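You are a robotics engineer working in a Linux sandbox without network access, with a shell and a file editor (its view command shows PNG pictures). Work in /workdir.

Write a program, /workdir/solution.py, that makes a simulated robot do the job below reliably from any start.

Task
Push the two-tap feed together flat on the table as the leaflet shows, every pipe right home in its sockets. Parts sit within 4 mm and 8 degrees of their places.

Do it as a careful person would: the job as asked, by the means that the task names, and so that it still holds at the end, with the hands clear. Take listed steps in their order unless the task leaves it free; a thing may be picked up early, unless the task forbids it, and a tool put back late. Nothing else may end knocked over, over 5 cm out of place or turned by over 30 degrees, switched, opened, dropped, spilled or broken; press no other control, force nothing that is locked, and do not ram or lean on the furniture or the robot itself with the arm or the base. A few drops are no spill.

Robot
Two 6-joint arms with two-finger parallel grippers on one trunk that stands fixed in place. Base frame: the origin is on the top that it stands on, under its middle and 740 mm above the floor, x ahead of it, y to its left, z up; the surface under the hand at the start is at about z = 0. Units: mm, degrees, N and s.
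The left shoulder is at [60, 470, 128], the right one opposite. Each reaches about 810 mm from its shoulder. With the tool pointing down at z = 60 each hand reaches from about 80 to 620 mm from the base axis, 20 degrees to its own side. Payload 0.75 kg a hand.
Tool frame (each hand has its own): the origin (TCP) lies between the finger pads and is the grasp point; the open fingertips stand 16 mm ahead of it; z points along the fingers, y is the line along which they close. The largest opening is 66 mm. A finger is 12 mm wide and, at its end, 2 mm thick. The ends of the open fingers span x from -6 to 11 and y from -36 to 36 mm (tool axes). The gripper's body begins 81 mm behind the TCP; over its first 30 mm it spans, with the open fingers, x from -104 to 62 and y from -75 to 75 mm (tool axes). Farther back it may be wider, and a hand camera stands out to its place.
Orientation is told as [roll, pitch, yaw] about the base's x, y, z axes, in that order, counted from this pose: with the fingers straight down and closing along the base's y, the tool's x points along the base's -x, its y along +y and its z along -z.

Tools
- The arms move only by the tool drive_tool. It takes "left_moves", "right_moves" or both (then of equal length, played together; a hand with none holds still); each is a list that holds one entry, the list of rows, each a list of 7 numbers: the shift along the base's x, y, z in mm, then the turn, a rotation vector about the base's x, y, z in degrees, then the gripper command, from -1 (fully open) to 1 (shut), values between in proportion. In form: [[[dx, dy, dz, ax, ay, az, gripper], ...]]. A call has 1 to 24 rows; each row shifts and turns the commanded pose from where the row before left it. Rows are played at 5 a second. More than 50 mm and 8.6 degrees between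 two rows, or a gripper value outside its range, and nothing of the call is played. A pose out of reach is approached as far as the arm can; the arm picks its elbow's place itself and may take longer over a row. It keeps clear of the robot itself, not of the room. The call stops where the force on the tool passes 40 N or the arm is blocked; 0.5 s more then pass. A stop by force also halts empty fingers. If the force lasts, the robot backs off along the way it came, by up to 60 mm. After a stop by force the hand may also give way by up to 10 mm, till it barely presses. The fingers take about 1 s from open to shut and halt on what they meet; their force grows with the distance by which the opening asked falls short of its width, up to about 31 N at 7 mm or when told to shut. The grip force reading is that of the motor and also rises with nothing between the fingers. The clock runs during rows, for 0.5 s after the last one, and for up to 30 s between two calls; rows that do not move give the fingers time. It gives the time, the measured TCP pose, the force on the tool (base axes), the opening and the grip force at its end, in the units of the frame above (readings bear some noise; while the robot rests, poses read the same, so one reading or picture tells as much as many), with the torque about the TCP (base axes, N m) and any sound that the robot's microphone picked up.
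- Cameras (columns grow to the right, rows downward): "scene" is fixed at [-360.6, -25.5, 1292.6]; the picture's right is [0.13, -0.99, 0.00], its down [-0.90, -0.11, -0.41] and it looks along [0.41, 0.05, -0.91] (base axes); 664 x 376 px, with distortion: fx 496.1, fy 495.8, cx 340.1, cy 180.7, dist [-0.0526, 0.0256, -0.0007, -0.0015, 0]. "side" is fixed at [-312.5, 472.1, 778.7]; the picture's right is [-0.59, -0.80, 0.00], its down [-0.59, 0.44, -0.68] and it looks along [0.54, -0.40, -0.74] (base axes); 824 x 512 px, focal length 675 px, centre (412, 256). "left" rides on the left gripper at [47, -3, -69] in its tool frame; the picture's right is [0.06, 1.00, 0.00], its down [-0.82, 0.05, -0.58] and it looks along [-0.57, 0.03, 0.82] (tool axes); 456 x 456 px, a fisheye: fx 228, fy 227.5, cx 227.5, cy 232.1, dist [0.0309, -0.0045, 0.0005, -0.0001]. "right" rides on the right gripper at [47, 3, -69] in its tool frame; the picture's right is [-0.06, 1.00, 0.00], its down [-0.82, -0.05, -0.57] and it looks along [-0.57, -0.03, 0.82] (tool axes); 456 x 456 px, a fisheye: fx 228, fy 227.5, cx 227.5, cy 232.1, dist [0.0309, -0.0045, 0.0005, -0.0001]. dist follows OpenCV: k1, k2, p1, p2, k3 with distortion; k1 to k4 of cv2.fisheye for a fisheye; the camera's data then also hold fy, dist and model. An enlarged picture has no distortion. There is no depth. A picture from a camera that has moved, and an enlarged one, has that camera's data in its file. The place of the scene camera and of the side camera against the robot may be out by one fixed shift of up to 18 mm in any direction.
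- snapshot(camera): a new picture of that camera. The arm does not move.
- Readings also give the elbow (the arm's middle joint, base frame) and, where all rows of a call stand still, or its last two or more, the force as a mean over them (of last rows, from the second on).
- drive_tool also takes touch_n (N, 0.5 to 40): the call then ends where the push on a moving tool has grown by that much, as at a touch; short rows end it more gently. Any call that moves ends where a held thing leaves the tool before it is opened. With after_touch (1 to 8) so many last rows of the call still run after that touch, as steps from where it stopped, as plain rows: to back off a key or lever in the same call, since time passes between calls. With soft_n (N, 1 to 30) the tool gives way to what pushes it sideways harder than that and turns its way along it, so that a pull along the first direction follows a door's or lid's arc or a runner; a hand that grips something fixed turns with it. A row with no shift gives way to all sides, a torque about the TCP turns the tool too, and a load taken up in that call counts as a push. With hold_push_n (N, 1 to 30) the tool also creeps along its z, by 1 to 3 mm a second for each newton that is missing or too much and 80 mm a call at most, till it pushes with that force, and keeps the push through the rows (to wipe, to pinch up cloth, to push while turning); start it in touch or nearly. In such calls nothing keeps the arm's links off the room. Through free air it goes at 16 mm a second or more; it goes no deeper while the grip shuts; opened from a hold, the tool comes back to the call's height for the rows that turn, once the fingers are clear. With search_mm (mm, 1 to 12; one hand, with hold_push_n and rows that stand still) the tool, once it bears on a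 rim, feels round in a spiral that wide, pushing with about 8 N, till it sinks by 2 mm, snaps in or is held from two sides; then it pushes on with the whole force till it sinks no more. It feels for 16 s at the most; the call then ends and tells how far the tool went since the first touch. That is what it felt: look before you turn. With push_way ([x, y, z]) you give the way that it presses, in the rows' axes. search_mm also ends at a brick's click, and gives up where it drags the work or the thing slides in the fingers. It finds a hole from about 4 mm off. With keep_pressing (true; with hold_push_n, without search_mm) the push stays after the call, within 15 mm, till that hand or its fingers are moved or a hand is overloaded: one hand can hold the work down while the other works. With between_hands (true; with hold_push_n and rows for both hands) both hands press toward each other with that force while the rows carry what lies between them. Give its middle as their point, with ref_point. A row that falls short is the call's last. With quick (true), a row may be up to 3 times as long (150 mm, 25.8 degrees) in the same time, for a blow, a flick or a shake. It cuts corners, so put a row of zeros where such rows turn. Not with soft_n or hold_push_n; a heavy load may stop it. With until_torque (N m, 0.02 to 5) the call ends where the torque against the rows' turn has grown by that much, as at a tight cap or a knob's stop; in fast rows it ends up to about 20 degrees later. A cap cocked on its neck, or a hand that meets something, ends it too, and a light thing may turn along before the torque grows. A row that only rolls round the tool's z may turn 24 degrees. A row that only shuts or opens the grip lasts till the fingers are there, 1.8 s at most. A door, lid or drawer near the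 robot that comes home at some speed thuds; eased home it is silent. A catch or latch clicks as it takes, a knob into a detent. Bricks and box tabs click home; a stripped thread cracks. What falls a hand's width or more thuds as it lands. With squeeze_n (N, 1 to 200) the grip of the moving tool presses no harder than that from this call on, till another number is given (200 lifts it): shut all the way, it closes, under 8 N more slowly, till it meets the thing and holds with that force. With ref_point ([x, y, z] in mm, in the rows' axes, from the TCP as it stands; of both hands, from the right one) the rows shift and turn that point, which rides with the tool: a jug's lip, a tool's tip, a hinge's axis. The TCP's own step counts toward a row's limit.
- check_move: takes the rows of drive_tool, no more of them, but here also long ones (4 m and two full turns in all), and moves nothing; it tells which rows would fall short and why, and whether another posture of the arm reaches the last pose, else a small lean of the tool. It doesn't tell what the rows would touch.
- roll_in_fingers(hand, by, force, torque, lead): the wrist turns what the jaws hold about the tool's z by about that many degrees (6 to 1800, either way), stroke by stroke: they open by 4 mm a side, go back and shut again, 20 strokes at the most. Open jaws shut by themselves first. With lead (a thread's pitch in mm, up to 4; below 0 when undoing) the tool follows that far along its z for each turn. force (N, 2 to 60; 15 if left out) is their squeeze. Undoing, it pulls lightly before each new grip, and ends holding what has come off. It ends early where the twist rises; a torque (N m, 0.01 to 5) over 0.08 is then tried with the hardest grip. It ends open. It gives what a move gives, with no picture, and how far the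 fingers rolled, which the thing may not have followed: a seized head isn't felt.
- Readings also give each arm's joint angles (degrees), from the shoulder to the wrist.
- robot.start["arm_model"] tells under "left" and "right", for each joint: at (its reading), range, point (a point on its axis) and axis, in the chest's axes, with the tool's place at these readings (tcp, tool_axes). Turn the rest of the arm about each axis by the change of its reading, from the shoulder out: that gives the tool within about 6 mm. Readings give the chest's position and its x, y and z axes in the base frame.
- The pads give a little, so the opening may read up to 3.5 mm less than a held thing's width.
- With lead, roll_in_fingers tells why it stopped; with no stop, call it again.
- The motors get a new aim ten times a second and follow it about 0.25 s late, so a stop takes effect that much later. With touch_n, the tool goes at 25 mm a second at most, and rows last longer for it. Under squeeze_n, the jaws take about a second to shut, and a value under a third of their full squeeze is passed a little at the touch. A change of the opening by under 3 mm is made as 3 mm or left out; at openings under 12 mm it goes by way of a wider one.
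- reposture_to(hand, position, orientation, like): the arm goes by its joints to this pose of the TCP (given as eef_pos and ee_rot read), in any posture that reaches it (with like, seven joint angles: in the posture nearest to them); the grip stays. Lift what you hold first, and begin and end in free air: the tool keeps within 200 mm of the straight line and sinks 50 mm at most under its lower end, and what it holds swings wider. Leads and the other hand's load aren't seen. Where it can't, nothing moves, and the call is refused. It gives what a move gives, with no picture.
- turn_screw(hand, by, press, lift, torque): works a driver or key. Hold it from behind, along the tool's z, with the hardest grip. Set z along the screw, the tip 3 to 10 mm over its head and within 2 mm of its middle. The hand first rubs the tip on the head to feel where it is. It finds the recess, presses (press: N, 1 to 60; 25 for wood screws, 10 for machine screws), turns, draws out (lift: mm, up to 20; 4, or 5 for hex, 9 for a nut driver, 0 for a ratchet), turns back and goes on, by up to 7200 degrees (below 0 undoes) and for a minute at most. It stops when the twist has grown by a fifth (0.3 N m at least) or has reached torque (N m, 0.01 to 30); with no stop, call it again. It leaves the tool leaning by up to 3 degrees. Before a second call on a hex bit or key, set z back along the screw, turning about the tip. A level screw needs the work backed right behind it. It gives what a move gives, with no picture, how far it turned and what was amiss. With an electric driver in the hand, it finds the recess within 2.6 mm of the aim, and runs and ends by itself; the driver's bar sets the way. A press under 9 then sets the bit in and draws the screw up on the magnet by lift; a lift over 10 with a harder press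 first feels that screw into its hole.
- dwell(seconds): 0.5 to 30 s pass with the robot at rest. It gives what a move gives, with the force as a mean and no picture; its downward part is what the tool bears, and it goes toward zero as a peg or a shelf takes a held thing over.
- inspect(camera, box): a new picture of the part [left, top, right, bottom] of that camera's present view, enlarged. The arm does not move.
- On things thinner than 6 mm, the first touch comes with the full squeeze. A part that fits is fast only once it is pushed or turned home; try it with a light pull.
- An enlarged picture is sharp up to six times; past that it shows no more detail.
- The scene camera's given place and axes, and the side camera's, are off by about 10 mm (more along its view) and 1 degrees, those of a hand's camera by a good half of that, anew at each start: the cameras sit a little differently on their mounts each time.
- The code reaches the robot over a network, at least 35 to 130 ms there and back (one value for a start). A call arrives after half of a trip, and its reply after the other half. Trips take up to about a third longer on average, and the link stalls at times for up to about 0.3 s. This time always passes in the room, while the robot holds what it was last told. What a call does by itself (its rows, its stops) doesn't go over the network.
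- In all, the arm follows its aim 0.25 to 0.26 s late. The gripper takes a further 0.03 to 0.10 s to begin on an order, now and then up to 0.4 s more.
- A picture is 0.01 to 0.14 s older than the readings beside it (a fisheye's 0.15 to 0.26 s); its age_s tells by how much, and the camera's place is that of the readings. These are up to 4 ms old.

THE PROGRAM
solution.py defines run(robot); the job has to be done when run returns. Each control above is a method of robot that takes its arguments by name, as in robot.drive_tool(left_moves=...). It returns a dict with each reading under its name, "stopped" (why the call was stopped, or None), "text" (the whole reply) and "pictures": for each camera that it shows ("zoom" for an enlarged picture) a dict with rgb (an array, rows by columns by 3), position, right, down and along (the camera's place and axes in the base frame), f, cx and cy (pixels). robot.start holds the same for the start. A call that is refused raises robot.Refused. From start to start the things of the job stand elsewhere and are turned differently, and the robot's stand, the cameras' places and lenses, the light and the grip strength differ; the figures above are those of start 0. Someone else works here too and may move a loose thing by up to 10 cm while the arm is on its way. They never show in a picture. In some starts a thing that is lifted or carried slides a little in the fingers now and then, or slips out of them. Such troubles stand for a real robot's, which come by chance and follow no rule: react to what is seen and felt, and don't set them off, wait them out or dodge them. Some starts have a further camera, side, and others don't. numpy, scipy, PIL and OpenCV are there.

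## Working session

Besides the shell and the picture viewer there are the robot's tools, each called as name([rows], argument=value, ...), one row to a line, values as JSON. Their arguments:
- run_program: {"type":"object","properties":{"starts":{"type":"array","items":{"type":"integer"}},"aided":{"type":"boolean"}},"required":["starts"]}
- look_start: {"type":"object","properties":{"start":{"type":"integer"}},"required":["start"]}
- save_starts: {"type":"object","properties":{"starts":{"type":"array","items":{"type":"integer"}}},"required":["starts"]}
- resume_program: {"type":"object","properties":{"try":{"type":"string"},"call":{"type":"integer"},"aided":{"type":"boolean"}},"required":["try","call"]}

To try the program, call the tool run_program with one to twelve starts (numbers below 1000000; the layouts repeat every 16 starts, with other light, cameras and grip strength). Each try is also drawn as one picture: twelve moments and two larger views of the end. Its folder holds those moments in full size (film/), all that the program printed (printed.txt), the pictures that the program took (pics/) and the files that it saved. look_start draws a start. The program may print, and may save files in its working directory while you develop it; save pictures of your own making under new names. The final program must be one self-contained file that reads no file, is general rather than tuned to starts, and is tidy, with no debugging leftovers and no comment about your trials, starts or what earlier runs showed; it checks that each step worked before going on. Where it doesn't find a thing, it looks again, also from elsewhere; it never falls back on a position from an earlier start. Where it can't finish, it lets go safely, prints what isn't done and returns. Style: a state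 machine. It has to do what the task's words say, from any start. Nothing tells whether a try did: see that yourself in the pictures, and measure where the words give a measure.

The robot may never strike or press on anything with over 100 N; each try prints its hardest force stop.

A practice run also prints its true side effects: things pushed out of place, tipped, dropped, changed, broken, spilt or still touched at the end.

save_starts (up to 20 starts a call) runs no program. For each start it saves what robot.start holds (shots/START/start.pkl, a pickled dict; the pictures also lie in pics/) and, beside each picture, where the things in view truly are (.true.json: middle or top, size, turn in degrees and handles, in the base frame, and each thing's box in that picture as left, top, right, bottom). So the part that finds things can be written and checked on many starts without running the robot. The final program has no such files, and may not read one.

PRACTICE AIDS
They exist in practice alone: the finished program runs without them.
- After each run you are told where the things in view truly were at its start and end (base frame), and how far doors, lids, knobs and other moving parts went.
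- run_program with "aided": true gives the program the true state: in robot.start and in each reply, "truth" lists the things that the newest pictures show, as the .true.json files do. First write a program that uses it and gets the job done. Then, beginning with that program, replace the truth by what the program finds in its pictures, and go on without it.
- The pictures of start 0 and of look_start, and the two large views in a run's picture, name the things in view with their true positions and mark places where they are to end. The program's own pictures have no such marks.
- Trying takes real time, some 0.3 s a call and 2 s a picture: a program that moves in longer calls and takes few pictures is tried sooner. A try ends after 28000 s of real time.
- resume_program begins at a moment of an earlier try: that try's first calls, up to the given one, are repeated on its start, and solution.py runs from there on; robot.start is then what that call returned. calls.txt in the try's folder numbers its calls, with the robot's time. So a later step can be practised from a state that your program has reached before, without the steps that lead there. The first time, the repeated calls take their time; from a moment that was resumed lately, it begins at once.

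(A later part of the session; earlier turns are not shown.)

```bash
cd /workdir; cat parts/40_pictures.py
```

```text
# ---------------------------------------------------------------- pictures

FINGER_CORNER = np.array([8.0, FULL_OPENING / 2 + 0.5, 16.0])
FINGER_FACES = np.array([[0, -1, -0.02, -0.3], [0, 1, 0.3, 7], [1, 0, 0.27, 12.4], [-1, 0, 0.22, 4],
                         [0, 0, 1, 16], [0, 0, -1, 85]])
MAST_BALLS = np.array([[0, 0, 4, 56], [0, 0, 30, 52], [0, 0, 70, 40]]
                      + [[0, 0, z, 30] for z in range(100, 600, 20)], float)
COLUMN_BALLS = np.array([[*shoulder(side)[:2], z, 68] for side in (1, -1) for z in (70, 125)])
PLINTH_BALLS = np.array([[*(shoulder(side)[:2] + (x, y)), z, radius] for side in (1, -1) for x, y, z, radius in
                         [(0, 0, 40, 107), *itertools.product((-95, -162), (-35, 35), [50], [42])]])
PATCH = np.dstack(np.meshgrid(*[np.arange(-70, 71, 2.5)] * 2, [0.0]))


def camera_frame(shot):
    axes = np.column_stack([shot["right"], shot["down"], shot["along"]])
    return frame(shot["position"], rot(rotvec(axes)))


def meets_balls(eye, rays, balls):
    offset = balls[:, :3] - eye
    along = rays @ offset.T
    return np.any((along > 0) & (length(offset) ** 2 - along ** 2 < balls[:, 3] ** 2), 1)


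def meets_solid(eye, rays, faces):
    """Which rays meet a convex solid; each face is an outward normal and a distance."""
    slope = rays @ faces[:, :3].T + 1e-12
    reach = (faces[:, 3] - faces[:, :3] @ eye) / slope
    return np.where(slope < 0, reach, 0).max(1) < np.where(slope > 0, reach, np.inf).min(1)


def meets_fingers(eye, rays, T, opening):
    left, right = (meets_solid(apply(inverse(T), eye) * mirror - opening / 2 * EY, rays @ T[:3, :3] * mirror,
                               FINGER_FACES + [0, 0, 0, 1]) for mirror in ([1, 1, 1], [1, -1, 1]))
    return left | right


def summit(score, steps):
    """Where each row of `score` peaks, between the steps, and the nearest step's index."""
    index, row = np.clip(score.argmax(1), 1, len(steps) - 2), np.arange(len(score))
    a, b, c = score[row, index - 1], score[row, index], score[row, index + 1]
    between = np.clip(0.5 * (a - c) / np.minimum(a - 2 * b + c, -1e-9), -1, 1)
    return steps[index] + between * (steps[1] - steps[0]), index


class Picture:
    """A hand camera's fisheye picture. The parts are bluer than the table, their brass is yellower."""

    def __init__(self, shot, arm):
        self.arm, self.joints = arm, arm.joints
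        self.rgb = shot["rgb"].astype(np.float32)
        self.distortion = shot["dist"]
        self.focal, self.centre = np.array([shot["f"], shot["fy"]]), np.array([shot["cx"], shot["cy"]])
        smooth = cv2.GaussianBlur(self.rgb, (0, 0), 1.0)
        self.hue = np.log(smooth[..., :2].mean(2) + 6) - np.log(smooth[..., 2] + 6)
        self.light = smooth.mean(2)
        self.pixels = np.dstack(np.meshgrid(*map(np.arange, self.light.shape[::-1]))).astype(float)
        radius = length(self.pixels - self.centre)
        lit = cv2.erode((self.light > 20).astype(np.uint8), np.ones((3, 3))) > 0
        self.inside = (radius < np.percentile(radius[lit], 99.8) - 5).astype(np.uint8)
        self.labels = None
        self.update_pose()

    def update_pose(self):
        self.T = self.arm.tool_at(self.joints) @ self.arm.mount
        self.eye = self.T[:3, 3]

    def stretch(self, angle):
        return np.polyval([*self.distortion[::-1], 1], angle ** 2)

    def project(self, points):
        local = (points - self.eye) @ self.T[:3, :3]
        angle = np.minimum(np.arctan2(length(local[..., :2]), local[..., 2]), 1.6)[..., None]
        return unit(local[..., :2]) * angle * self.stretch(angle) * self.focal + self.centre

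    def rays(self, pixels):
        plane = (np.asarray(pixels, float) - self.centre) / self.focal
        angle = seen = length(plane)[..., None]
        for _ in range(4):
            angle = seen / self.stretch(angle)
        return np.concatenate([unit(plane) * np.sin(angle), np.cos(angle)], -1) @ self.T[:3, :3].T

    def on_plane(self, pixels, z):
        rays = self.rays(pixels)
        return self.eye + rays * (self.eye[2] - z) / np.maximum(-rays[..., 2:], 0.05)

    @staticmethod
    def sample(image, pixels, mode=cv2.INTER_LINEAR, outside=0):
        if not pixels.size:
            return np.zeros(pixels.shape[:-1], image.dtype)
        grid = np.clip(pixels, -1e4, 1e4).astype(np.float32).reshape(len(pixels), -1, 2)
        values = cv2.remap(image, grid, None, mode, borderMode=cv2.BORDER_CONSTANT, borderValue=outside)
        return values.reshape(pixels.shape[:-1] + image.shape[2:])

    def label_at(self, pixels):
        return self.sample(self.labels, pixels, cv2.INTER_NEAREST, HIDDEN)

    def classify(self, hidden):
        """Labels each pixel; `hidden` tells which rays end on something known that is not a part."""
        rays = self.rays(self.pixels[1::3, 1::3])
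        masked = hidden(self.eye, rays.reshape(-1, 3)).reshape(rays.shape[:2]) | (rays[..., 2] > -0.3)
        masked = cv2.resize(masked.astype(np.uint8), self.light.shape[::-1], interpolation=cv2.INTER_NEAREST)
        shown = (masked == 0) & (self.inside > 0)
        bright = shown & (self.light > 0.6 * np.percentile(self.light[self.inside > 0], 80))
        bright = bright if bright.any() else self.inside > 0
        blue = np.percentile(self.hue[bright], 60) - self.hue
        peak = np.minimum(cv2.dilate(blue, np.ones((7, 7))), 0.4)
        base = np.clip(cv2.erode(blue, np.ones((9, 9))), 0, 0.1)
        self.shade = self.light / np.median(self.light[bright])
        self.labels = np.select([~shown, (peak > 0.16) & (blue > 0.38 * peak + 0.62 * base),
                                 (blue < -0.25) & (self.shade > 0.3), self.shade < 0.35, blue > 0.09],
                                [HIDDEN, GREY, BRASS, HIDDEN, PAPER], TABLE).astype(np.uint8)

    def edges(self, shape, T, others=(), hidden=None):
        """The visible edge points of a shape at T, with their places and directions in the picture."""
        points, tangents, normals, colours, creases = shape.outline(apply(inverse(T), self.eye))
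        points, tangents, normals = apply(T, points), tangents @ T[:3, :3].T, normals @ T[:3, :3].T
        pixels, rays = self.project(points), unit(points + 0.9 * normals - self.eye)
        met = np.min([other.hit(at, self.eye, rays) for other, at in [(shape, T), *others]], 0)
        keep = met > length(points - self.eye) + np.where(creases, -5, 1.5)
        keep &= self.sample(self.inside, pixels, cv2.INTER_NEAREST) > 0
        if hidden:
            keep &= ~hidden(self.eye, rays)
        along = unit(self.project(points + 0.1 * tangents) - pixels)
        across = along[:, ::-1] * [-1, 1]
        scale = 10 * np.sum(across * (self.project(points + 0.1 * normals) - pixels), 1)
        fields = dict(point=points, normal=normals, colour=colours, free=np.isinf(met) & ~creases, pixel=pixels,
                      along=along, across=across * np.sign(scale)[:, None], scale=np.abs(scale) + 1e-3)
        return {name: values[keep] for name, values in fields.items()}

    def offsets(self, edges, reach, sharp):
        """How far outside the predicted edges the real ones lie (mm), and how clear each is (0 to 1)."""
        spread = np.maximum(reach * edges["scale"], 2.0)[:, None]
        span = min(1.5 * spread.max(), 70) + 5
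        steps, row = np.arange(-span, span + 0.1, 0.5 if sharp else 1.0), np.arange(len(spread))
        lines = edges["pixel"][:, None] + steps[:, None] * edges["across"][:, None]
        strips = lines[:, :, None] + np.array([-1.5, 0, 1.5])[:, None] * edges["along"][:, None, None]
        inside = gaussian_filter1d(self.sample(self.inside, lines, cv2.INTER_NEAREST) * 1.0, 3, axis=1) > 0.97
        window = np.exp(-0.5 * (steps / spread) ** 2) * (np.abs(steps) < 1.5 * spread) * inside
        if sharp:
            colour = self.sample(self.rgb, strips, cv2.INTER_CUBIC).mean(2)
            slope = 2 * length(gaussian_filter1d(colour, 1.6, axis=1, order=1)
                               - gaussian_filter1d(colour, 5, axis=1, order=1))
            _, index = summit(slope * window, steps)
            between, _ = summit(np.take_along_axis(slope, index[:, None] + [-1, 0, 1], 1), np.array([-0.5, 0, 0.5]))
            clear = np.clip((slope[row, index] - 2) / 6, 0, 1) * inside[row, index]
            return (steps[index] + between) / edges["scale"], clear
        slope = gaussian_filter1d(self.sample(self.hue, strips).mean(2), 1.5, axis=1, order=1)
        slope *= np.where(edges["colour"] == BRASS, -1, 1)[:, None]
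        slope *= np.clip(self.sample(self.light, lines) / 25 - 1, 0, 1)
        found, index = summit(slope * window, steps)
        clear = np.clip((slope[row, index] - 0.008) / 0.02, 0, 1) * edges["free"] * inside[row, index]
        return found / edges["scale"] + 0.4, clear

    def probes(self, edges, by):
        """Pixels `by` mm outside the free edges (inside, if negative)."""
        return (edges["pixel"] + by * edges["scale"][:, None] * edges["across"])[edges["free"]]

    def support(self, edges):
        """How many edge points can be judged, and the shares with the part inside and none outside."""
        inner, outer = (self.label_at(self.probes(edges, by)) for by in (-4, 4))
        shown = inner != HIDDEN
        if shown.sum() < 20:
            return 0, 1.0, 1.0
        return shown.sum(), np.isin(inner[shown], (GREY, BRASS)).mean(), (outer != GREY).mean()

    def likeness(self, shape, poses, others):
        """For poses along a straight part's axis: on how many spots of that line the labels are as they should be."""
        spots = apply(poses[len(poses) // 2], [(x, y, 0) for x in range(-90, 91) for y in (-9, -5, 0, 5, 9)])
        pixels, rays = self.project(spots), unit(spots - self.eye)
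        labels, glare = self.label_at(pixels), self.sample(self.shade.astype(np.float32), pixels) > 0.95
        rest = np.full(len(rays), np.inf)
        for other, T in others:
            rest = np.minimum(rest, other.hit(T, self.eye, rays))
        usable = (labels != HIDDEN) & (labels != PAPER) & ~(glare & (labels == GREY))
        scores = []
        for T in poses:
            hits = shape.hits(T, self.eye, rays)
            expected = np.where(hits.min(1) < rest, shape.tubes[hits.argmin(1), 7], labels)
            expected[np.isinf(hits.min(1)) & np.isinf(rest)] = TABLE
            scores.append(np.sum((expected == labels) & usable) / 5)
        return np.array(scores)

    def match(self, blob):
        """The overlap, shape and pose of the part whose silhouette is most like a blob of pixels."""
        cells = (self.on_plane(self.pixels[blob], 15).mean(0) + PATCH).reshape(-1, 3)
        rays, pixels = unit(cells - self.eye), self.project(cells)
        filled = self.sample(blob.astype(np.uint8), pixels, cv2.INTER_NEAREST) > 0
        brass = filled & (self.label_at(pixels) == BRASS)
        if filled.sum() < 100:
            return 0, None, None
        centre = cells[filled].mean(0)

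        def attempt(shape, yaw):
            T = flat(*centre[:2], shape.radius, yaw)
            T = shifted(T, -T[:3, :3] @ shape.balls[:, :3].mean(0))
            T = shifted(T, centre - cells[np.isfinite(shape.hit(T, self.eye, rays))].mean(0))
            covered = np.isfinite(shape.hit(T, self.eye, rays, swell=0.5))
            return (covered & filled).sum() / (covered | filled).sum(), shape, T

        def best(shape, yaws):
            return max((attempt(shape, yaw) for yaw in yaws), key=lambda entry: entry[0])

        if brass.sum() > 0.1 * filled.sum():
            rough = [attempt(SOCKET, heading(cells[brass].mean(0) - centre))]
        else:
            along = heading(np.linalg.svd(cells[filled] - centre, full_matrices=False)[2][0])
            rough = [attempt(LONG_PIPE, along), attempt(SHORT_PIPE, along),
                     best(TEE, along + np.arange(0, 360, 30)), best(ELBOW, along + np.arange(15, 360, 30))]
        _, shape, T = max(rough, key=lambda entry: entry[0])
        return best(shape, heading(T[:3, 0]) + np.arange(-18, 19, 3))

    def strangers(self, known):
        """Overlaps, shapes and poses of whole parts in view that the `known` ones don't account for."""
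        rest = np.isin(self.labels, (GREY, BRASS))
        rays, unexplained = self.rays(self.pixels[rest]), np.ones(rest.sum(), bool)
        for shape, T in known:
            near = unexplained & meets_balls(self.eye, rays, np.array([[*T[:3, 3], 65]]))
            unexplained[near] = np.isinf(shape.hit(T, self.eye, rays[near], swell=2))
        rest[rest] = unexplained
        for operation, size in ((cv2.MORPH_CLOSE, 5), (cv2.MORPH_OPEN, 3)):
            rest = cv2.morphologyEx(rest.astype(np.uint8), operation, np.ones((size, size)))
        count, blobs, sizes, spots = cv2.connectedComponentsWithStats(rest)
        found = []
        for index in range(1, count):
            distance = length(self.on_plane(spots[index], 15) - self.eye)
            area = sizes[index, 4] * (distance / self.focal[0]) ** 2
            if distance > 1.9 * self.eye[2] or not 600 < area < 9000:
                continue
            blob = (blobs == index).astype(np.uint8)
            ring = cv2.dilate(blob, np.ones((13, 13))) > cv2.dilate(blob, np.ones((7, 7)))
            glare = np.median(self.light[blob > 0]) > 1.05 * np.median(self.light[ring])
            if (self.labels[ring] == TABLE).mean() > 0.4 and (self.labels[ring] == HIDDEN).mean() < 0.06 and not glare:
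                found.append(self.match(blob > 0))
        return sorted((match for match in found if match[0] > 0.8), key=lambda match: -match[0])


def find_mount(arm, shots):
    """The camera's true place on the hand, from the corners of the open fingertips, or None."""
    pictures = [Picture(shot, arm) for shot in shots]
    light = np.max([shot["rgb"].mean(2) / np.percentile(shot["rgb"].mean(2), 80) for shot in shots], 0)
    picture, rays = pictures[-1], []
    for side in (-1, 1):
        expected = picture.project(apply(arm.tool, FINGER_CORNER * [1, side, 1]))
        pixels = expected + np.dstack(np.meshgrid(*[np.arange(-45, 45, 0.25)] * 2))
        patch = picture.sample(light.astype(np.float32), pixels, cv2.INTER_CUBIC)
        dark = pixels[patch < (np.percentile(patch, 5) + np.percentile(patch, 70)) / 2]
        rays.append(picture.rays(dark[np.argmin(dark @ [0.5 * side, 1])]) @ arm.tool[:3, :3])
    normal = unit(np.cross(*rays))
    turn = rot(np.degrees(np.cross(unit(EY - normal[1] * normal), EY)))
    rays = np.array(rays) @ turn.T
    ranges = np.linalg.lstsq(np.c_[-rays[0], rays[1]], 2 * FINGER_CORNER[1] * EY, rcond=None)[0]
    mount = frame(FINGER_CORNER * [1, 0, 1] - ranges @ rays / 2, turn @ arm.mount[:3, :3])
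    change = difference(mount, arm.given_mount)
    return mount if length(change[:3]) < 22 and length(change[3:]) < 2.5 else None


class Leaflet:
    """The standing leaflet: a tent whose frame lies in the middle of its front foot, x pointing back."""

    WIDTH, DEPTH, HEIGHT, LEAN = 420.0, 195.0, 268.0, np.radians(20)

    def __init__(self, T):
        self.T = T
        cosine, sine = np.cos(self.LEAN), np.sin(self.LEAN)
        self.faces = np.array([[-cosine, 0, sine, 0], [cosine, 0, sine, cosine * self.DEPTH], [0, 0, 1, self.HEIGHT],
                               [0, 1, 0, self.WIDTH / 2], [0, -1, 0, self.WIDTH / 2]])

    def gap(self, balls):
        beyond = apply(inverse(self.T), balls[:, :3]) @ self.faces[:, :3].T - self.faces[:, 3]
        pair = np.c_[beyond[:, :3].max(1), beyond[:, 3:].max(1)]
        return (length(np.maximum(pair, 0)) + np.minimum(pair.max(1), 0) - balls[:, 3]).min()

    def meets(self, eye, rays):
        return meets_solid(apply(inverse(self.T), eye), rays @ self.T[:3, :3], np.vstack([self.faces, [0, 0, -1, 0]]))

    @classmethod
    def find(cls, pictures, cell=4.0):
        """Looks for a straight foot with printed paper behind it and bare table in front and beside it."""
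        grid = np.dstack(np.meshgrid(np.arange(-500, 700, cell), np.arange(-600, 600, cell), [0.0]))
        votes = np.zeros(grid.shape[:2], np.float32)
        for picture in pictures:
            picture.update_pose()
            shade = picture.shade * picture.rgb.mean(2) / np.maximum(picture.light, 1)
            blank = cv2.morphologyEx(shade, cv2.MORPH_CLOSE, np.ones((7, 7)))
            table = picture.labels == TABLE
            ink = (shade < 0.6 * blank) & (blank > 0.7) & (cv2.blur(table * 1.0, (9, 9)) < 0.1) & (picture.inside > 0)
            printed = (cv2.blur(ink * 1.0, (45, 45)) > 0.012) & np.isin(picture.labels, (PAPER, GREY))
            votes += picture.sample((1.0 * printed - table).astype(np.float32), picture.project(grid))
        votes = np.clip(votes, -1, 1)
        offsets = cell * np.dstack(np.meshgrid(*[np.arange(-64, 65)] * 2, [0.0]))

        def best(yaw):
            back, aside = np.moveaxis(np.abs(offsets @ rot(yaw * EZ) - 30 * EX)[..., :2], 2, 0)
            inner = np.clip((30 - back) / cell + 0.5, 0, 1) * np.clip((cls.WIDTH / 2 - aside) / cell + 0.5, 0, 1)
            outer = (offsets @ toward(yaw) > -25) & (offsets @ toward(yaw) < 60) & (aside < cls.WIDTH / 2 + 25)
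            kernel = (2 * inner - outer).astype(np.float32)
            score = cv2.filter2D(votes, -1, kernel, borderType=cv2.BORDER_CONSTANT) / np.abs(kernel).sum()
            score[(grid - 150 * EX) @ toward(yaw) < 0] = -1
            return score.max(), yaw, grid.reshape(-1, 3)[score.argmax()]

        yaw = max(map(best, range(0, 360, 6)), key=lambda entry: entry[0])[1]
        score, yaw, foot = max(map(best, range(yaw - 5, yaw + 6)), key=lambda entry: entry[0])
        return cls(flat(*foot, yaw)) if score > 0.5 else None
```

```bash
cd /workdir; cat parts/60_map.py
```

```text
# ---------------------------------------------------------------- what is known of the table

SEARCH = ((8, False), (5, False), (2.5, False), (1.2, True), (0.7, True))
WIDE_SEARCH = ((18, False), (14, False), (10, False), *SEARCH)


def twist_about(point):
    """Turns a shift and a turn about `point` into the same motion about the base's origin."""
    return np.block([[np.eye(3), np.radians(np.cross(np.eye(3), point))], [np.zeros((3, 3)), np.eye(3)]])


def levers(points, directions):
    """How far points move along their directions for each unit of a motion about the base's origin."""
    return np.c_[directions, np.radians(np.cross(points, directions))]


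class Part:
    """One part. `local` is its pose on the table, or in the hand of the arm that holds it; None if unknown."""

    def __init__(self, shape, index):
        self.shape, self.slots = shape, slice(24 + 6 * index, 30 + 6 * index)
        self.local, self.arm, self.fitted = None, None, False
        self.seen, self.agreement, self.last_place = 0, 0.0, None

    @property
    def T(self):
        return self.arm.tool @ self.local if self.arm else self.local

    @property
    def balls(self):
        return placed(self.T, self.shape.balls)

    @property
    def loose(self):
        return self.local is not None and not self.arm and not self.fitted


class Joint:
    """A port of a part that goes into, or over, a port of a part that is already in the feed."""

    def __init__(self, part, port, parent, parent_port):
        self.part, self.port, self.parent, self.parent_port = part, port, parent, parent_port

    @property
    def home(self):
        return self.part.shape.depths[self.port] + self.parent.shape.depths[self.parent_port]

    def frames(self):
        return self.part.T @ self.part.shape.ports[self.port], self.parent.T @ self.parent.shape.ports[self.parent_port]

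    def state(self):
        """Depth, then the part's sideways offset and its turn against the parent's port (base axes)."""
        own, other = self.frames()
        axis, offset = (own if self.parent.shape.is_pipe else other)[:3, 0], own[:3, 3] - other[:3, 3]
        return (offset @ unit(own[:3, 0] - other[:3, 0]), offset - (offset @ axis) * axis,
                np.degrees(np.cross(own[:3, 0], other[:3, 0])))


class Map:
    """The parts' poses and the arms' errors, estimated together from the hand cameras' pictures."""

    def __init__(self, arms):
        self.arms, self.joints, self.leaflet = arms, [], None
        shapes = [shape for shape, count in KIT.items() for _ in range(count)]
        self.parts = [Part(shape, index) for index, shape in enumerate(shapes)]
        arm_spread = [1.2, 0.5, 0.5, 2.5, 2, 2.5, 5, 2.5, 1.5, 0.6, 0.6, 0.4]
        self.covariance = np.diag(np.square(arm_spread * 2 + [1.0] * 6 * len(shapes)))
        self.jumps, self.stir = np.zeros(len(self.covariance)), 0.0

    @property
    def known(self):
        return [part for part in self.parts if part.local is not None]

    @property
    def lost(self):
        return [part for part in self.parts if part.local is None]

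    def blur(self, item, spread):
        self.covariance[item.slots, item.slots] += np.diag(np.square(spread))

    def reset(self, part, local, spread):
        part.local = local
        self.covariance[part.slots], self.covariance[:, part.slots] = 0, 0
        self.blur(part, spread)

    def lay(self, part, T, spread=15.0):
        """Notes that a part lies flat on the table at about T."""
        part.arm, height = None, FITTING_RADIUS if part.fitted else part.shape.radius
        self.stir += 1.5 * part.fitted
        self.reset(part, flat(*T[:2, 3], height, heading(T[:3, 0])), [spread, spread, 0.1, 0.1, 0.1, spread])

    def attach(self, part, arm):
        """Notes that the fingers have shut on a part, which centres it between them."""
        local = inverse(arm.tool) @ part.T
        legs = [local @ port for port in part.shape.ports]
        leg = min(legs, key=lambda port: abs(port[1, 3]) + 20 * abs(port[1, 0]) + 0.1 * length(port[:3, 3]))
        axis = leg[:3, 0]
        contact = leg[:3, 3] + axis * (([PAD_X, 0, 7] - leg[:3, 3]) @ axis)
        turn = rot(np.degrees(np.cross(axis, unit(axis * [1, 0, 1]))))
        local = frame(contact * [1, 0, 1], turn) @ frame(-contact) @ local
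        part.arm, arm.held = arm, part
        self.stir += 1.0 * part.fitted
        self.reset(part, local, [1.0, 1.0, 1.0, 1.0, 1.0, 1.0])

    def lose(self, part):
        if part.arm:
            part.last_place, part.arm.held = part.T[:3, 3], None
        part.local = part.arm = None

    def hidden(self, eye, rays):
        """Which rays meet the robot itself or the leaflet."""
        met = self.leaflet.meets(eye, rays) if self.leaflet else np.zeros(len(rays), bool)
        for arm in self.arms:
            met |= meets_fingers(eye, rays, arm.tool, arm.opening)
            if length(apply(arm.tool, arm.mount[:3, 3]) - eye) > 20:
                met |= meets_balls(eye, rays, arm.balls()[2 * len(FINGER_BALLS) - 1:])
        return met | meets_balls(eye, rays, MAST_BALLS[:12]) | meets_balls(eye, rays, COLUMN_BALLS)

    @staticmethod
    def neighbours(part, poses):
        return [(other.shape, T) for other, T in poses.items()
                if other is not part and length(T[:3, 3] - poses[part][:3, 3]) < 150]

    def edges(self, picture, part, poses):
        return picture.edges(part.shape, poses[part], self.neighbours(part, poses), self.hidden)

    def in_view(self, picture, poses):
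        margin = 60 * picture.focal[0] / picture.eye[2]
        return [part for part, T in poses.items() if length(T[:3, 3] - picture.eye) < 2.5 * picture.eye[2] + 60
                and np.all(np.abs(picture.project(T[:3, 3]) - np.array(picture.light.shape[::-1]) / 2)
                           < np.array(picture.light.shape[::-1]) / 2 + margin)]

    def observe(self, pictures, search):
        """Brings the map up to date with new pictures."""
        self.let_time_pass()
        newcomers = []
        for picture in pictures:
            picture.classify(self.hidden)
            newcomers += self.reconcile(picture)
        self.adjust(pictures, search)
        if self.find_slides(pictures):
            self.adjust(pictures, search)
        for part in self.known:
            part.last_place = part.T[:3, 3]
        for picture in pictures:
            poses = {part: part.T for part in self.known}
            for part in self.in_view(picture, poses):
                near = length(part.T[:3, 3] - picture.eye) < 1.7 * picture.eye[2]
                if part.loose and near and (picture.support(self.edges(picture, part, poses))[1] < 0.55
                                            or part in newcomers and part.agreement < 0.4):
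                    self.lose(part)

    def find_slides(self, pictures):
        """Edges say little of how far a straight part has slid in the fingers or out of its joint; labels do."""
        poses, shifts, found = {part: part.T for part in self.known}, np.arange(-30, 31, 2), False
        for part, T in poses.items():
            if (part.shape.is_pipe or part.shape is SOCKET) and not part.loose \
                    and not any(joint.parent is part for joint in self.joints):
                slid = [T @ frame(shift * EX) for shift in shifts]
                scores = np.zeros(len(shifts)) + sum(
                    picture.likeness(part.shape, slid, self.neighbours(part, poses)) for picture in pictures
                    if length(T[:3, 3] - picture.eye) < 1.5 * picture.eye[2] + 20)
                scores -= 0.4 * np.abs(shifts)
                if scores.max() > scores[shifts == 0] + 2.5:
                    part.local, found = part.local @ frame(shifts[scores.argmax()] * EX), True
                    self.blur(part, [3, 3, 1, 1, 1, 1])
        return found

    def let_time_pass(self):
        stir, self.stir = self.stir, 0.4
        for arm in self.arms:
            moved = difference(arm.tool, arm.last_seen)
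            if arm.held and arm.held.fitted:
                stir += length(arm.held.T[:3, 3] - arm.held.last_place)
            travel = min(length(moved[:3]) + 2 * length(moved[3:]), 100) + (15 if arm.held else 0)
            self.blur(arm, [0] * 6 + [0.1 + 0.008 * travel] * 3 + [0.02 + 0.002 * travel] * 3)
            arm.last_seen = arm.tool
        for part in self.known:
            self.blur(part, [0.2, 0.2, 0, 0, 0, 0.2] if part.loose else
                      [0.5, 0.1, 0.3, 0.1, 0.4, 0.1] if part.arm else [stir] * 3 + [0.3 + 0.3 * stir] * 3)

    def reconcile(self, picture):
        """Finds loose parts that are not where the map has them; returns those that it has entered anew."""
        poses = {part: part.T for part in self.known}
        sure = [part for part in self.known if not part.loose]
        for part in self.in_view(picture, poses):
            count, inside, outside = picture.support(self.edges(picture, part, poses))
            if part.loose and count and min(inside, outside) > 0.9:
                sure.append(part)
        newcomers = []
        for _, shape, T in picture.strangers([(part.shape, poses[part]) for part in sure]):
            rivals = [part for part in self.parts if part.shape is shape and part not in sure]
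            distances = [45 if part.local is None else length(part.T[:3, 3] - T[:3, 3]) for part in rivals]
            if min(distances, default=np.inf) > 150:
                continue
            part = rivals[int(np.argmin(distances))]
            sure.append(part)
            for other in self.known:
                if other not in sure and gaps(other.balls, placed(T, shape.balls)).min() < -18:
                    self.lose(other)
            if part.local is not None:
                if shape.is_pipe and T[:3, 0] @ part.T[:3, 0] < 0:
                    T = T @ flat(0, 0, 0, 180)
                jump = difference(T, part.T)
                J = levers(np.tile(T[:3, 3], (2, 1)), np.eye(3)[:2]) @ (self.motion(part) - self.motion(picture.arm))
                if abs(jump[5]) < 15 and length(jump[:3]) < 4 + 3 * np.sqrt(np.trace(J @ self.covariance @ J.T)):
                    part.local = T
                    self.jumps[part.slots] += jump
                    continue
            self.lay(part, T)
            newcomers.append(part)
        return newcomers

    def motion(self, item):
        """How an arm's hand or a part moves, about the base's origin, with each of the unknowns."""
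        J = np.zeros((6, len(self.covariance)))
        if isinstance(item, Arm):
            tool = item.tool
            steps = [difference(item.tool_at(item.joints, item.errors + step), tool) for step in 0.1 * np.eye(12)]
            J[:, item.slots] = twist_about(tool[:3, 3]) @ np.transpose(steps) / 0.1
        elif item.arm:
            J += self.motion(item.arm)
            J[:, item.slots] = twist_about(item.T[:3, 3]) @ np.kron(np.eye(2), item.arm.tool[:3, :3])
        else:
            J[:, item.slots] = twist_about(item.T[:3, 3])
        return J

    def ties(self, motions):
        """Weighted equations for what is known without looking: joints are coaxial, the feed lies flat."""
        equations = [np.zeros((0, len(self.covariance) + 1))]
        for joint in self.joints:
            depth, offset, turn = joint.state()
            own, other = joint.frames()
            port = own if joint.part.shape.is_pipe else other
            axes = own[:3, :3].T
            rows = np.vstack([levers(np.tile(port[:3, 3], (3, 1)), axes), np.c_[np.zeros((2, 3)), axes[1:]]])
            wanted = np.r_[joint.home - depth, -axes[1:] @ offset, -axes[1:] @ turn]
            equations.append(np.c_[rows @ (motions[joint.part] - motions[joint.parent]), wanted]
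                             / np.array([[0.8 if depth > joint.home else 8], [0.5], [0.5], [1.2], [1.2]]))
        lifted = any(arm.held and arm.held.fitted for arm in self.arms)
        for part in self.known:
            if part.fitted and not lifted:
                ends = apply(part.T, [port[:3, 3] for port in part.shape.ports] + [np.zeros(3)])
                rows = levers(ends, np.tile(EZ, (len(ends), 1))) @ motions[part]
                equations.append(np.c_[rows, FITTING_RADIUS - ends[:, 2]] / (2.0 if part.shape.is_pipe else 0.4))
            if part.fitted and len(part.shape.ports) < 3 and part.shape is not ELBOW and not part.arm:
                equations.append(np.r_[np.r_[np.zeros(3), part.T[:3, 0]] @ motions[part], 0][None])
        return np.vstack(equations)

    def adjust(self, pictures, search):
        """Moves parts and hands till the parts' outlines lie on the edges in the pictures."""
        size, prior = len(self.covariance), np.linalg.inv(self.covariance)
        away, self.jumps = self.jumps, np.zeros(size)
        for reach, sharp in [(0, False)] * bool(self.joints) + list(search):
            motions = {item: self.motion(item) for item in self.arms + self.known}
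            poses, blocks = {part: part.T for part in self.known}, []
            for picture in pictures if reach else ():
                picture.update_pose()
                for part in self.in_view(picture, poses):
                    edges = self.edges(picture, part, poses)
                    if len(edges["point"]) >= 8:
                        J = levers(edges["point"], edges["normal"]) @ (motions[part] - motions[picture.arm])
                        blocks.append((part, J, edges["scale"], *picture.offsets(edges, reach, sharp)))
            ties = self.ties(motions)
            base, pull = prior + ties[:, :-1].T @ ties[:, :-1], ties[:, :-1].T @ ties[:, -1] - prior @ away
            step, biases = np.zeros(size), [0.0] * len(blocks)
            for lenience in (4, 2, 1, 1):
                H, g, fits = base.copy(), pull.copy(), []
                for index, (part, J, scale, offsets, clear) in enumerate(blocks):
                    noise = np.hypot(0.5 / scale, 0.1) if sharp else np.hypot(1 / scale, 0.5)
                    miss = (offsets - J @ step - biases[index]) / np.maximum(0.7 * noise, reach * (0.15 if sharp else 0.3))
                    weights = clear / (1 + (miss / lenience) ** 2) ** 2 / (2 * noise) ** 2
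                    shared = weights / (weights.sum() + (0.4 * noise.mean()) ** -2)
                    biases[index] = shared @ (offsets - J @ step)
                    weighted = (J - shared @ J).T * weights
                    H, g = H + weighted @ J, g + weighted @ offsets
                    fits.append((part, (np.abs(miss) < 2) & (clear > 0.15)))
                step = np.linalg.solve(H, g)
            away += step
            for arm in self.arms:
                arm.errors = arm.errors + step[arm.slots]
            for part in self.known:
                part.local = stepped(part.local, step[part.slots])
        self.covariance = np.linalg.inv(H)
        for picture in pictures:
            picture.update_pose()
        for part in self.parts:
            good = np.concatenate([[]] + [good for other, good in fits if other is part])
            part.seen, part.agreement = good.sum(), good.sum() / max(len(good), 1)
```

```bash
cd /workdir; cat parts/70_planning.py parts/80_rig.py
```

```text
# ---------------------------------------------------------------- planning

HOVER, LEAD_IN, TRAVEL_ROOM, TIGHTEST = 65.0, 12.0, 15.0, -6.0
FIXED_BALLS = np.vstack([MAST_BALLS, COLUMN_BALLS, PLINTH_BALLS]) + [0, 0, 0, 6]
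FINGERS = 2 * len(FINGER_BALLS)


class Setback(Exception):
    """Something did not go as planned; the job goes on from what is then seen."""


def above(T, distance=HOVER):
    return T @ frame(-distance * EZ)


def resting(arm):
    return arm.joints_to(frame((230, 345 * arm.side, 175), tool_axes(-60 * arm.side, 10)))


class Grip:
    """An arm's hold across a part, `back` mm behind one of its ports; facing 0 looks out of that port."""

    def __init__(self, arm, shape, port, back, facing, lean, spare=10, roll=0):
        self.arm, self.port, self.opening = arm, port, 2 * (shape.radius + spare)
        self.T = (shape.ports[port] @ frame(-back * EX, rot(roll * EX) @ tool_axes(facing, lean))
                  @ frame((-PAD_X, 0, shape.radius - 21 - abs(roll) / 7)))


def carrying_grips(arms, shape):
    """All ways to carry a part, the most upright first."""
    ports = range(len(shape.ports))
    middle = [(0, length(shape.ports[0][:3, 3]))] if shape.is_pipe or shape is SOCKET else [(port, 15) for port in ports]
    ends = [(port, 18 if shape.is_pipe else 9) for port in ports]
    kinds = [(middle, 10, 0), (middle + ends, 5, 0)] + [(middle + ends, 5, roll) for roll in (12, -12, 22, -22, 30, -30)]
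    return [Grip(arm, shape, port, back, facing, lean, spare, roll) for places, spare, roll in kinds
            for lean in (0, 15, -15, 30) for port, back in places for facing in (0, 180) for arm in arms]


class Step:
    """One part of the leaflet: where it goes, against the tee's frame, and what is held while it goes on."""

    def __init__(self, name, shape, side=0, port=0, parent=None, parent_port=0, steady=None):
        self.name, self.shape, self.side, self.port = name, shape, side, port
        self.parent, self.parent_port, self.steady = parent, parent_port, steady
        self.part, self.place, self.depth = None, np.eye(4), 0.0
        if parent:
            self.depth = shape.depths[port] + parent.shape.depths[parent_port]
            mouth = parent.place @ parent.shape.ports[parent_port]
            self.place = mouth @ flat(-self.depth, 0, 0, 180) @ inverse(shape.ports[port])

    def backed_off(self, distance):
        return shifted(self.place, -distance * (self.place @ self.shape.ports[self.port])[:3, 0])

    def shortfall(self, part):
        """How far a part, with the pipe between it and the steadied fitting, is from being home."""
        place = self.steady.part.T @ inverse(self.steady.place) @ self.place
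        return (place - part.T)[:3, 3] @ (place @ self.shape.ports[self.port])[:3, 0]

    def holds(self, arms):
        """Pairs of a grip that pushes the part on and a grip that steadies the feed, the best first."""
        back = 2 * length(self.shape.ports[0][:3, 3]) - 20 if self.shape.is_pipe else 11 if self.shape is ELBOW else 24
        for lean, other_lean, other_back in [(25, 25, 15), (25, 32, 9), (17, 32, 9), (10, 36, 7)]:
            for arm, other in (arms, arms[::-1]):
                if self.side * arm.side >= 0:
                    port = self.steady.port if self.steady.parent else int(other.side > 0)
                    yield (Grip(arm, self.shape, self.port, back, 0, lean),
                           Grip(other, self.steady.shape, port, other_back, 180, other_lean))


def leaflet_steps():
    sides = {"left": 1, "right": -1}
    tee = Step("tee", TEE)
    runs = [Step(f"{name} long pipe", LONG_PIPE, side, 0, tee, int(side > 0), tee) for name, side in sides.items()]
    elbows = [Step(f"{name} elbow", ELBOW, run.side, int(run.side > 0), run, 1, tee) for name, run in zip(sides, runs)]
    drops = [Step(f"{name} short pipe", SHORT_PIPE, elbow.side, 0, elbow, 1 - elbow.port, elbow)
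             for name, elbow in zip(sides, elbows)]
    sockets = [Step(f"{name} socket", SOCKET, drop.side, 0, drop, 1, drop.parent) for name, drop in zip(sides, drops)]
    return [tee, *runs, *elbows, *drops, *sockets, Step("branch pipe", SHORT_PIPE, 0, 0, tee, 2, tee)]


class Planner:
    """Finds grips, places and routes that keep clear of the robot, the leaflet and the parts."""

    def __init__(self, world):
        self.map, self.arms, self.random = world, world.arms, np.random.default_rng(0)
        self.table, self.shunned = None, []

    def other(self, arm):
        return self.arms[arm is self.arms[0]]

    def obstacles(self, arm, but=(), at_rest=False):
        other = self.other(arm)
        return np.vstack([FIXED_BALLS, other.balls(resting(other) if at_rest else None) + [0, 0, 0, 3]]
                         + [part.balls for part in self.map.known if part not in but and part.arm is not arm])

    def room(self, arm, joints, opening, obstacles, load=NO_BALLS, floor=-np.inf):
        """The distance to spare round an arm and its load."""
        stretch = 2 * (np.minimum(joints - JOINT_RANGE[:, 0], JOINT_RANGE[:, 1] - joints).min() + 1)
        if stretch < -8:
            return stretch
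        balls = np.vstack([arm.balls(joints, opening), placed(arm.tool_at(joints), load)])
        heights = balls[:, 2] - balls[:, 3]
        return min(stretch, gaps(balls, obstacles).min(), heights.min() - floor,
                   heights[FINGERS:FINGERS + len(PALM_BALLS)].min() - 34,
                   self.map.leaflet.gap(balls) - 12 if self.map.leaflet else np.inf)

    def can_take(self, grip, T, obstacles, spare=2.0):
        if any(arm is grip.arm and length(difference(T @ grip.T, pose)) < 8 for arm, pose in self.shunned):
            return False
        return all(self.room(grip.arm, grip.arm.joints_to(above(T @ grip.T, height)), grip.opening, obstacles) > spare
                   for height in (0, HOVER, 15, 35))

    def route(self, arm, goal):
        """Joint angles that lead through free air to the joint angles `goal`."""
        obstacles, start = self.obstacles(arm), arm.joints
        load = placed(arm.held.local, arm.held.shape.balls) if arm.held else NO_BALLS
        opening = max(arm.opening, (1 - arm.grip) * FULL_OPENING / 2)
        ends = [(q, self.room(arm, q, opening, obstacles, load, 32)) for q in (start, goal)]

        def travel(a, b):
            return length((a - b) * [8, 8, 6, 3, 3, 2])

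        def free(q):
            needed = min([TRAVEL_ROOM] + [room - 2 + 0.08 * travel(q, end) for end, room in ends])
            return self.room(arm, q, opening, obstacles, load, 32) > needed

        for attempt in range(600 if ends[1][1] > TIGHTEST - 3 else 0):
            spread, path = 15 + 0.25 * attempt, [goal]
            if attempt:
                offset = spread * (self.random.normal(size=3) * [1, 1, 0.4] + 0.8 * EZ)
                shares = np.sort(self.random.uniform(-0.3, 1.3, 2)).clip(0, 1)
                path = [arm.joints_to(shifted(arm.tool_at(start + share * (goal - start)), offset))
                        for share in shares] + path
            if all(map(free, path)) and all(free(q) for a, b in zip([start] + path, path)
                                            for q in np.linspace(a, b, int(travel(a, b) / 20) + 2)[1:-1]):
                return path
        raise Setback(f"no free way for the {arm.name} arm")

    def hands_for(self, step, origin):
        """The room to spare and the two grips with which a step is best done."""
        options = []
        for grip, steady in step.holds(self.arms):
            holding = origin @ step.steady.place @ steady.T
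            poses = [origin @ step.backed_off(distance) @ grip.T for distance in (-4, step.depth + LEAD_IN)]
            rooms = []
            for T in (holding, above(holding)):
                joints = steady.arm.joints_to(T)
                others = np.vstack([FIXED_BALLS, steady.arm.balls(joints, steady.opening)])
                rooms += [self.room(steady.arm, joints, steady.opening, FIXED_BALLS)]
                rooms += [self.room(grip.arm, grip.arm.joints_to(pose), grip.opening, others)
                          for pose in poses + [above(pose) for pose in poses]]
            options.append((min(rooms), grip, steady))
            if min(rooms) > 4:
                break
        return max(options, key=lambda option: option[0])

    def choose_origin(self, steps):
        """The place for the tee, on the table between the arms, that leaves the hands most room."""
        standing = np.concatenate([part.balls[:, 0] for part in self.map.known] + [[0, self.map.leaflet.T[0, 3]]])
        self.table = standing.min(), standing.max()

        def merit(origin):
            rooms = [min(self.hands_for(step, origin)[0], 8) for step in steps[1:]]
            return (sum(rooms) + 5 * min(rooms) - 0.05 * abs(origin[0, 3] - 150)
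                    + min(0, self.on_table(origin[:2, 3])))

        return max((flat(x, 0, FITTING_RADIUS, -90) for x in range(110, 241, 10)), key=merit)

    def on_table(self, point):
        """How far a point lies within the strip on which things were seen to stand."""
        return min(point[0] - self.table[0], self.table[1] - point[0])

    def zone(self, step, origin):
        """Balls that cover what a step's part and the fingers pass through."""
        if step.parent is None:
            return placed(origin, step.shape.balls)
        _, grip, steady = self.hands_for(step, origin)
        places = [origin @ step.backed_off(distance) for distance in (0, step.depth + LEAD_IN)]
        hands = [(grip, T) for T in places] + [(steady, origin @ step.steady.place)]
        return np.vstack([placed(T, step.shape.balls) for T in places]
                         + [arm_balls(T @ hold.T, T[:3, 3], hold.opening)[:FINGERS] for hold, T in hands])

    def fitting_grips(self, step, origin):
        """The grips with which a part can be brought to its place."""
        if step.parent is None:
            return [grip for grip in carrying_grips(self.arms, TEE)[:36] if self.can_take(grip, origin, FIXED_BALLS)]
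        grip = self.hands_for(step, origin)[1]
        turned = copy.copy(grip)
        turned.T, turned.port = flat(0, 0, 0, 180) @ grip.T, 1
        return [grip, turned] if step.shape.is_pipe else [grip]

    def first_fit(self, grips, part, T):
        """The first of the grips that can take the part if it lies at T."""
        obstacles = {arm: self.obstacles(arm, [part], at_rest=True) for arm in self.arms}
        return next((grip for grip in grips if self.can_take(grip, T, obstacles[grip.arm])), None)

    def transfer(self, part, zone, near, next_grips=None):
        """A grip, of the nearer arm if it can be, and a place to which it can carry a part; or None."""
        for spare in (2, -2, TIGHTEST):
            choices = [self.usable_grips(arm, part, spare) for arm in self.arms[::1 if part.T[1, 3] > 0 else -1]]
            if any(choices):
                break
        return next(filter(None, (self.find_place(part, grips, zone, near, next_grips) for grips in choices)), None)

    def usable_grips(self, arm, part, spare):
        obstacles = self.obstacles(arm, [part], at_rest=True)
        grips = (grip for grip in carrying_grips([arm], part.shape) if self.can_take(grip, part.T, obstacles, spare))
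        return list(itertools.islice(grips, 4))

    def find_place(self, part, grips, zone, near, next_grips=None):
        """One of the grips and a free place outside `zone`, from where one of `next_grips` can take the part."""
        obstacles = {arm: self.obstacles(arm, [part], at_rest=True) for arm in self.arms}
        taken = np.vstack([zone + [0, 0, 0, 28], FIXED_BALLS + [0, 0, 0, 25]]
                          + [other.balls + [0, 0, 0, 26] for other in self.map.known if other is not part])
        spots = [spot for spot in itertools.product(range(-100, 400, 20), range(-380, 381, 20))
                 if grips and self.on_table(spot) > 12 and gaps(np.array([[*spot, 16, 13]]), taken).min() > 0]
        for spot in sorted(spots, key=lambda spot: length(near[:2] - spot)):
            for turn in sorted(range(-180, 180, 30), key=abs):
                T = flat(*spot, part.shape.radius, heading(part.T[:3, 0]) + turn)
                balls = placed(T, part.shape.balls)
                if (gaps(balls, taken).min() < 0 or self.map.leaflet.gap(balls) < 45
                        or min(map(self.on_table, balls)) < -5):
                    continue
                if next_grips is None or any(self.can_take(grip, T, obstacles[grip.arm], 8) for grip in next_grips):
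                    for grip in grips:
                        if self.can_take(grip, T, obstacles[grip.arm], 5):
                            return grip, T
        return None

    def view_of(self, arm, point, height):
        """Joint angles, near the present ones, at which the camera looks down on a point; or None."""
        obstacles = self.obstacles(arm, at_rest=True)
        views = [arm.joints_to(frame(np.r_[point[:2], height] - back * toward(facing), tool_axes(facing, lean)))
                 for facing in range(0, 360, 30) for back, lean in ((55, 25), (-70, 10))]
        views.sort(key=lambda joints: np.abs(joints - arm.joints).sum())
        return next((joints for joints in views if self.room(arm, joints, FULL_OPENING, obstacles) > 12), None)


# ---------------------------------------------------------------- moving, looking, taking and letting go

class Rig:
    """Moves the arms and looks through their cameras, keeping the map up to date."""

    def __init__(self, robot):
        self.robot = robot
        self.arms = [Arm(name, index, robot.start) for index, name in enumerate(("left", "right"))]
        self.map = Map(self.arms)
        self.planner = Planner(self.map)

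    def play(self, rows, **options):
        """Plays each given arm's rows, all together."""
        count = max(map(len, rows.values()))
        rows = {arm: own + [arm.still()] * (count - len(own)) for arm, own in rows.items()}
        for first in range(0, count, 24):
            try:
                reply = self.robot.drive_tool(**options, **{arm.name + "_moves": [own[first:first + 24]]
                                                            for arm, own in rows.items()})
                trouble = reply["stopped"] or next((key for key in reply if "out of reach" in key), None)
            except self.robot.Refused as refusal:
                reply, trouble = self.robot.dwell(seconds=0.5), refusal
            for arm in self.arms:
                arm.read(reply)
                if arm.held and arm.opening < 2 * arm.held.shape.radius - 8:
                    trouble = f"the {arm.held.shape.name} has left the {arm.name} hand"
                    self.map.lose(arm.held)
            if trouble:
                for arm in rows:
                    arm.command = arm.joints
                raise Setback(f"a move was cut short: {trouble}")

    def follow(self, arm, path, pace):
        self.play({arm: arm.rows(path, pace)})
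        arm.learn()

    def travel(self, arm, joints):
        if np.abs(joints - arm.joints).max() > 1:
            self.follow(arm, self.planner.route(arm, joints), 35)

    def rest(self, arm):
        if np.abs(resting(arm) - arm.joints).max() > 4:
            self.travel(arm, resting(arm))

    def reach(self, arm, T, tolerance=1.5, tries=3, pace=18):
        """Goes straight to T, in several tries if need be; returns by how much it is still missed."""
        for _ in range(tries):
            self.follow(arm, [arm.joints_to(T)], pace)
            miss = difference(T, arm.tool)
            miss = max(length(miss[:3]), length(miss[3:]))
            if miss < tolerance or miss > 15:
                break
        return miss

    def press(self, paths, pace):
        """Leads tools through poses that they may be kept from; the push grows only with the way that is left."""
        self.play({arm: arm.rows([arm.joints_to(T) for T in poses], pace) for arm, poses in paths.items()})

    def relax(self, *arms):
        """Takes the strain out of arms that have been pushing."""
        self.play({arm: arm.rows_to(arm.joints - arm.sag) for arm in arms})

    def shoot(self, arm):
        shot = self.robot.snapshot(camera=arm.name)["pictures"][arm.name]
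        arm.read_picture(shot)
        return shot

    def look(self, *arms, search=SEARCH):
        pictures = [Picture(self.shoot(arm), arm) for arm in arms]
        self.map.observe(pictures, search=search)
        return pictures

    def look_at(self, arm, point, height):
        """Looks down on a point of the table, if the arm can get there."""
        joints = self.planner.view_of(arm, point, height)
        if joints is not None:
            self.rest(self.planner.other(arm))
            self.travel(arm, joints)
            self.look(arm)

    def take(self, grip, part):
        """Makes sure from above that a part is still there, and shuts the fingers on it."""
        arm, name, planned = grip.arm, part.shape.name, part.T
        arm.open_to(grip.opening)
        for height in (HOVER, HOVER - 15):
            self.travel(arm, arm.joints_to(above(part.T @ grip.T, height)))
            self.look(arm)
            if part.local is None or length(difference(part.T, planned)) > 20:
                raise Setback(f"the {name} is not where it was")
            if part.seen > 15 and part.agreement > 0.3:
                break
        else:
            raise Setback(f"the {name} is not clearly seen")
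        if part.loose and not self.planner.can_take(grip, part.T, self.planner.obstacles(arm, [part]), TIGHTEST - 1):
            raise Setback(f"there is no room for the fingers round the {name}")
        self.planner.shunned.append((arm, part.T @ grip.T))
        if self.reach(arm, above(part.T @ grip.T, 32), 4.0, 2) > 12 or self.reach(arm, part.T @ grip.T) > 4:
            raise Setback(f"the fingers did not get down to the {name}")
        self.planner.shunned.pop()
        arm.open_to(0)
        self.play({arm: [arm.still()]})
        if abs(arm.opening + 1.2 - 2 * part.shape.radius) > 2.8:
            raise Setback(f"the fingers missed the {name}")
        self.map.attach(part, arm)

    def rise(self, *arms):
        self.play({arm: arm.rows([arm.joints_to(above(arm.tool))], 18) for arm in arms})
        for arm in arms:
            arm.learn()

    def open_fingers(self, arm):
        part, arm.held = arm.held, None
        arm.open_to(np.clip(arm.opening + 16, 46, FULL_OPENING))
        if part:
            self.map.lay(part, part.T, 3.0)
        self.play({arm: [arm.still()]})

    def let_go(self, *arms):
        for arm in arms:
            self.open_fingers(arm)
        self.rise(*arms)

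    def carry_to(self, arm, T):
        """Takes what an arm holds through the air, and looks whether it has slid in the fingers."""
        self.travel(arm, arm.joints_to(T))
        self.map.blur(arm.held, [3, 0, 2, 0, 3, 0])
        self.look(arm)

    def put(self, grip, T):
        """Lays what an arm holds on the table at T."""
        arm, part, pose = grip.arm, grip.arm.held, T @ grip.T
        self.carry_to(arm, above(pose))
        balls = placed(pose @ part.local, part.shape.balls)
        lowest = (balls[:, 2] - balls[:, 3]).min()
        pose = shifted(pose, np.r_[(T - pose @ part.local)[:2, 3], max(-0.5 - lowest, -3)])
        if gaps(placed(T, part.shape.balls), self.planner.obstacles(arm)).min() < 5:
            raise Setback(f"the place for the {part.shape.name} is not free")
        self.reach(arm, above(pose, 15), tries=1)
        self.reach(arm, pose, 2.5, 2)
        self.let_go(arm)
        self.look(arm)
```

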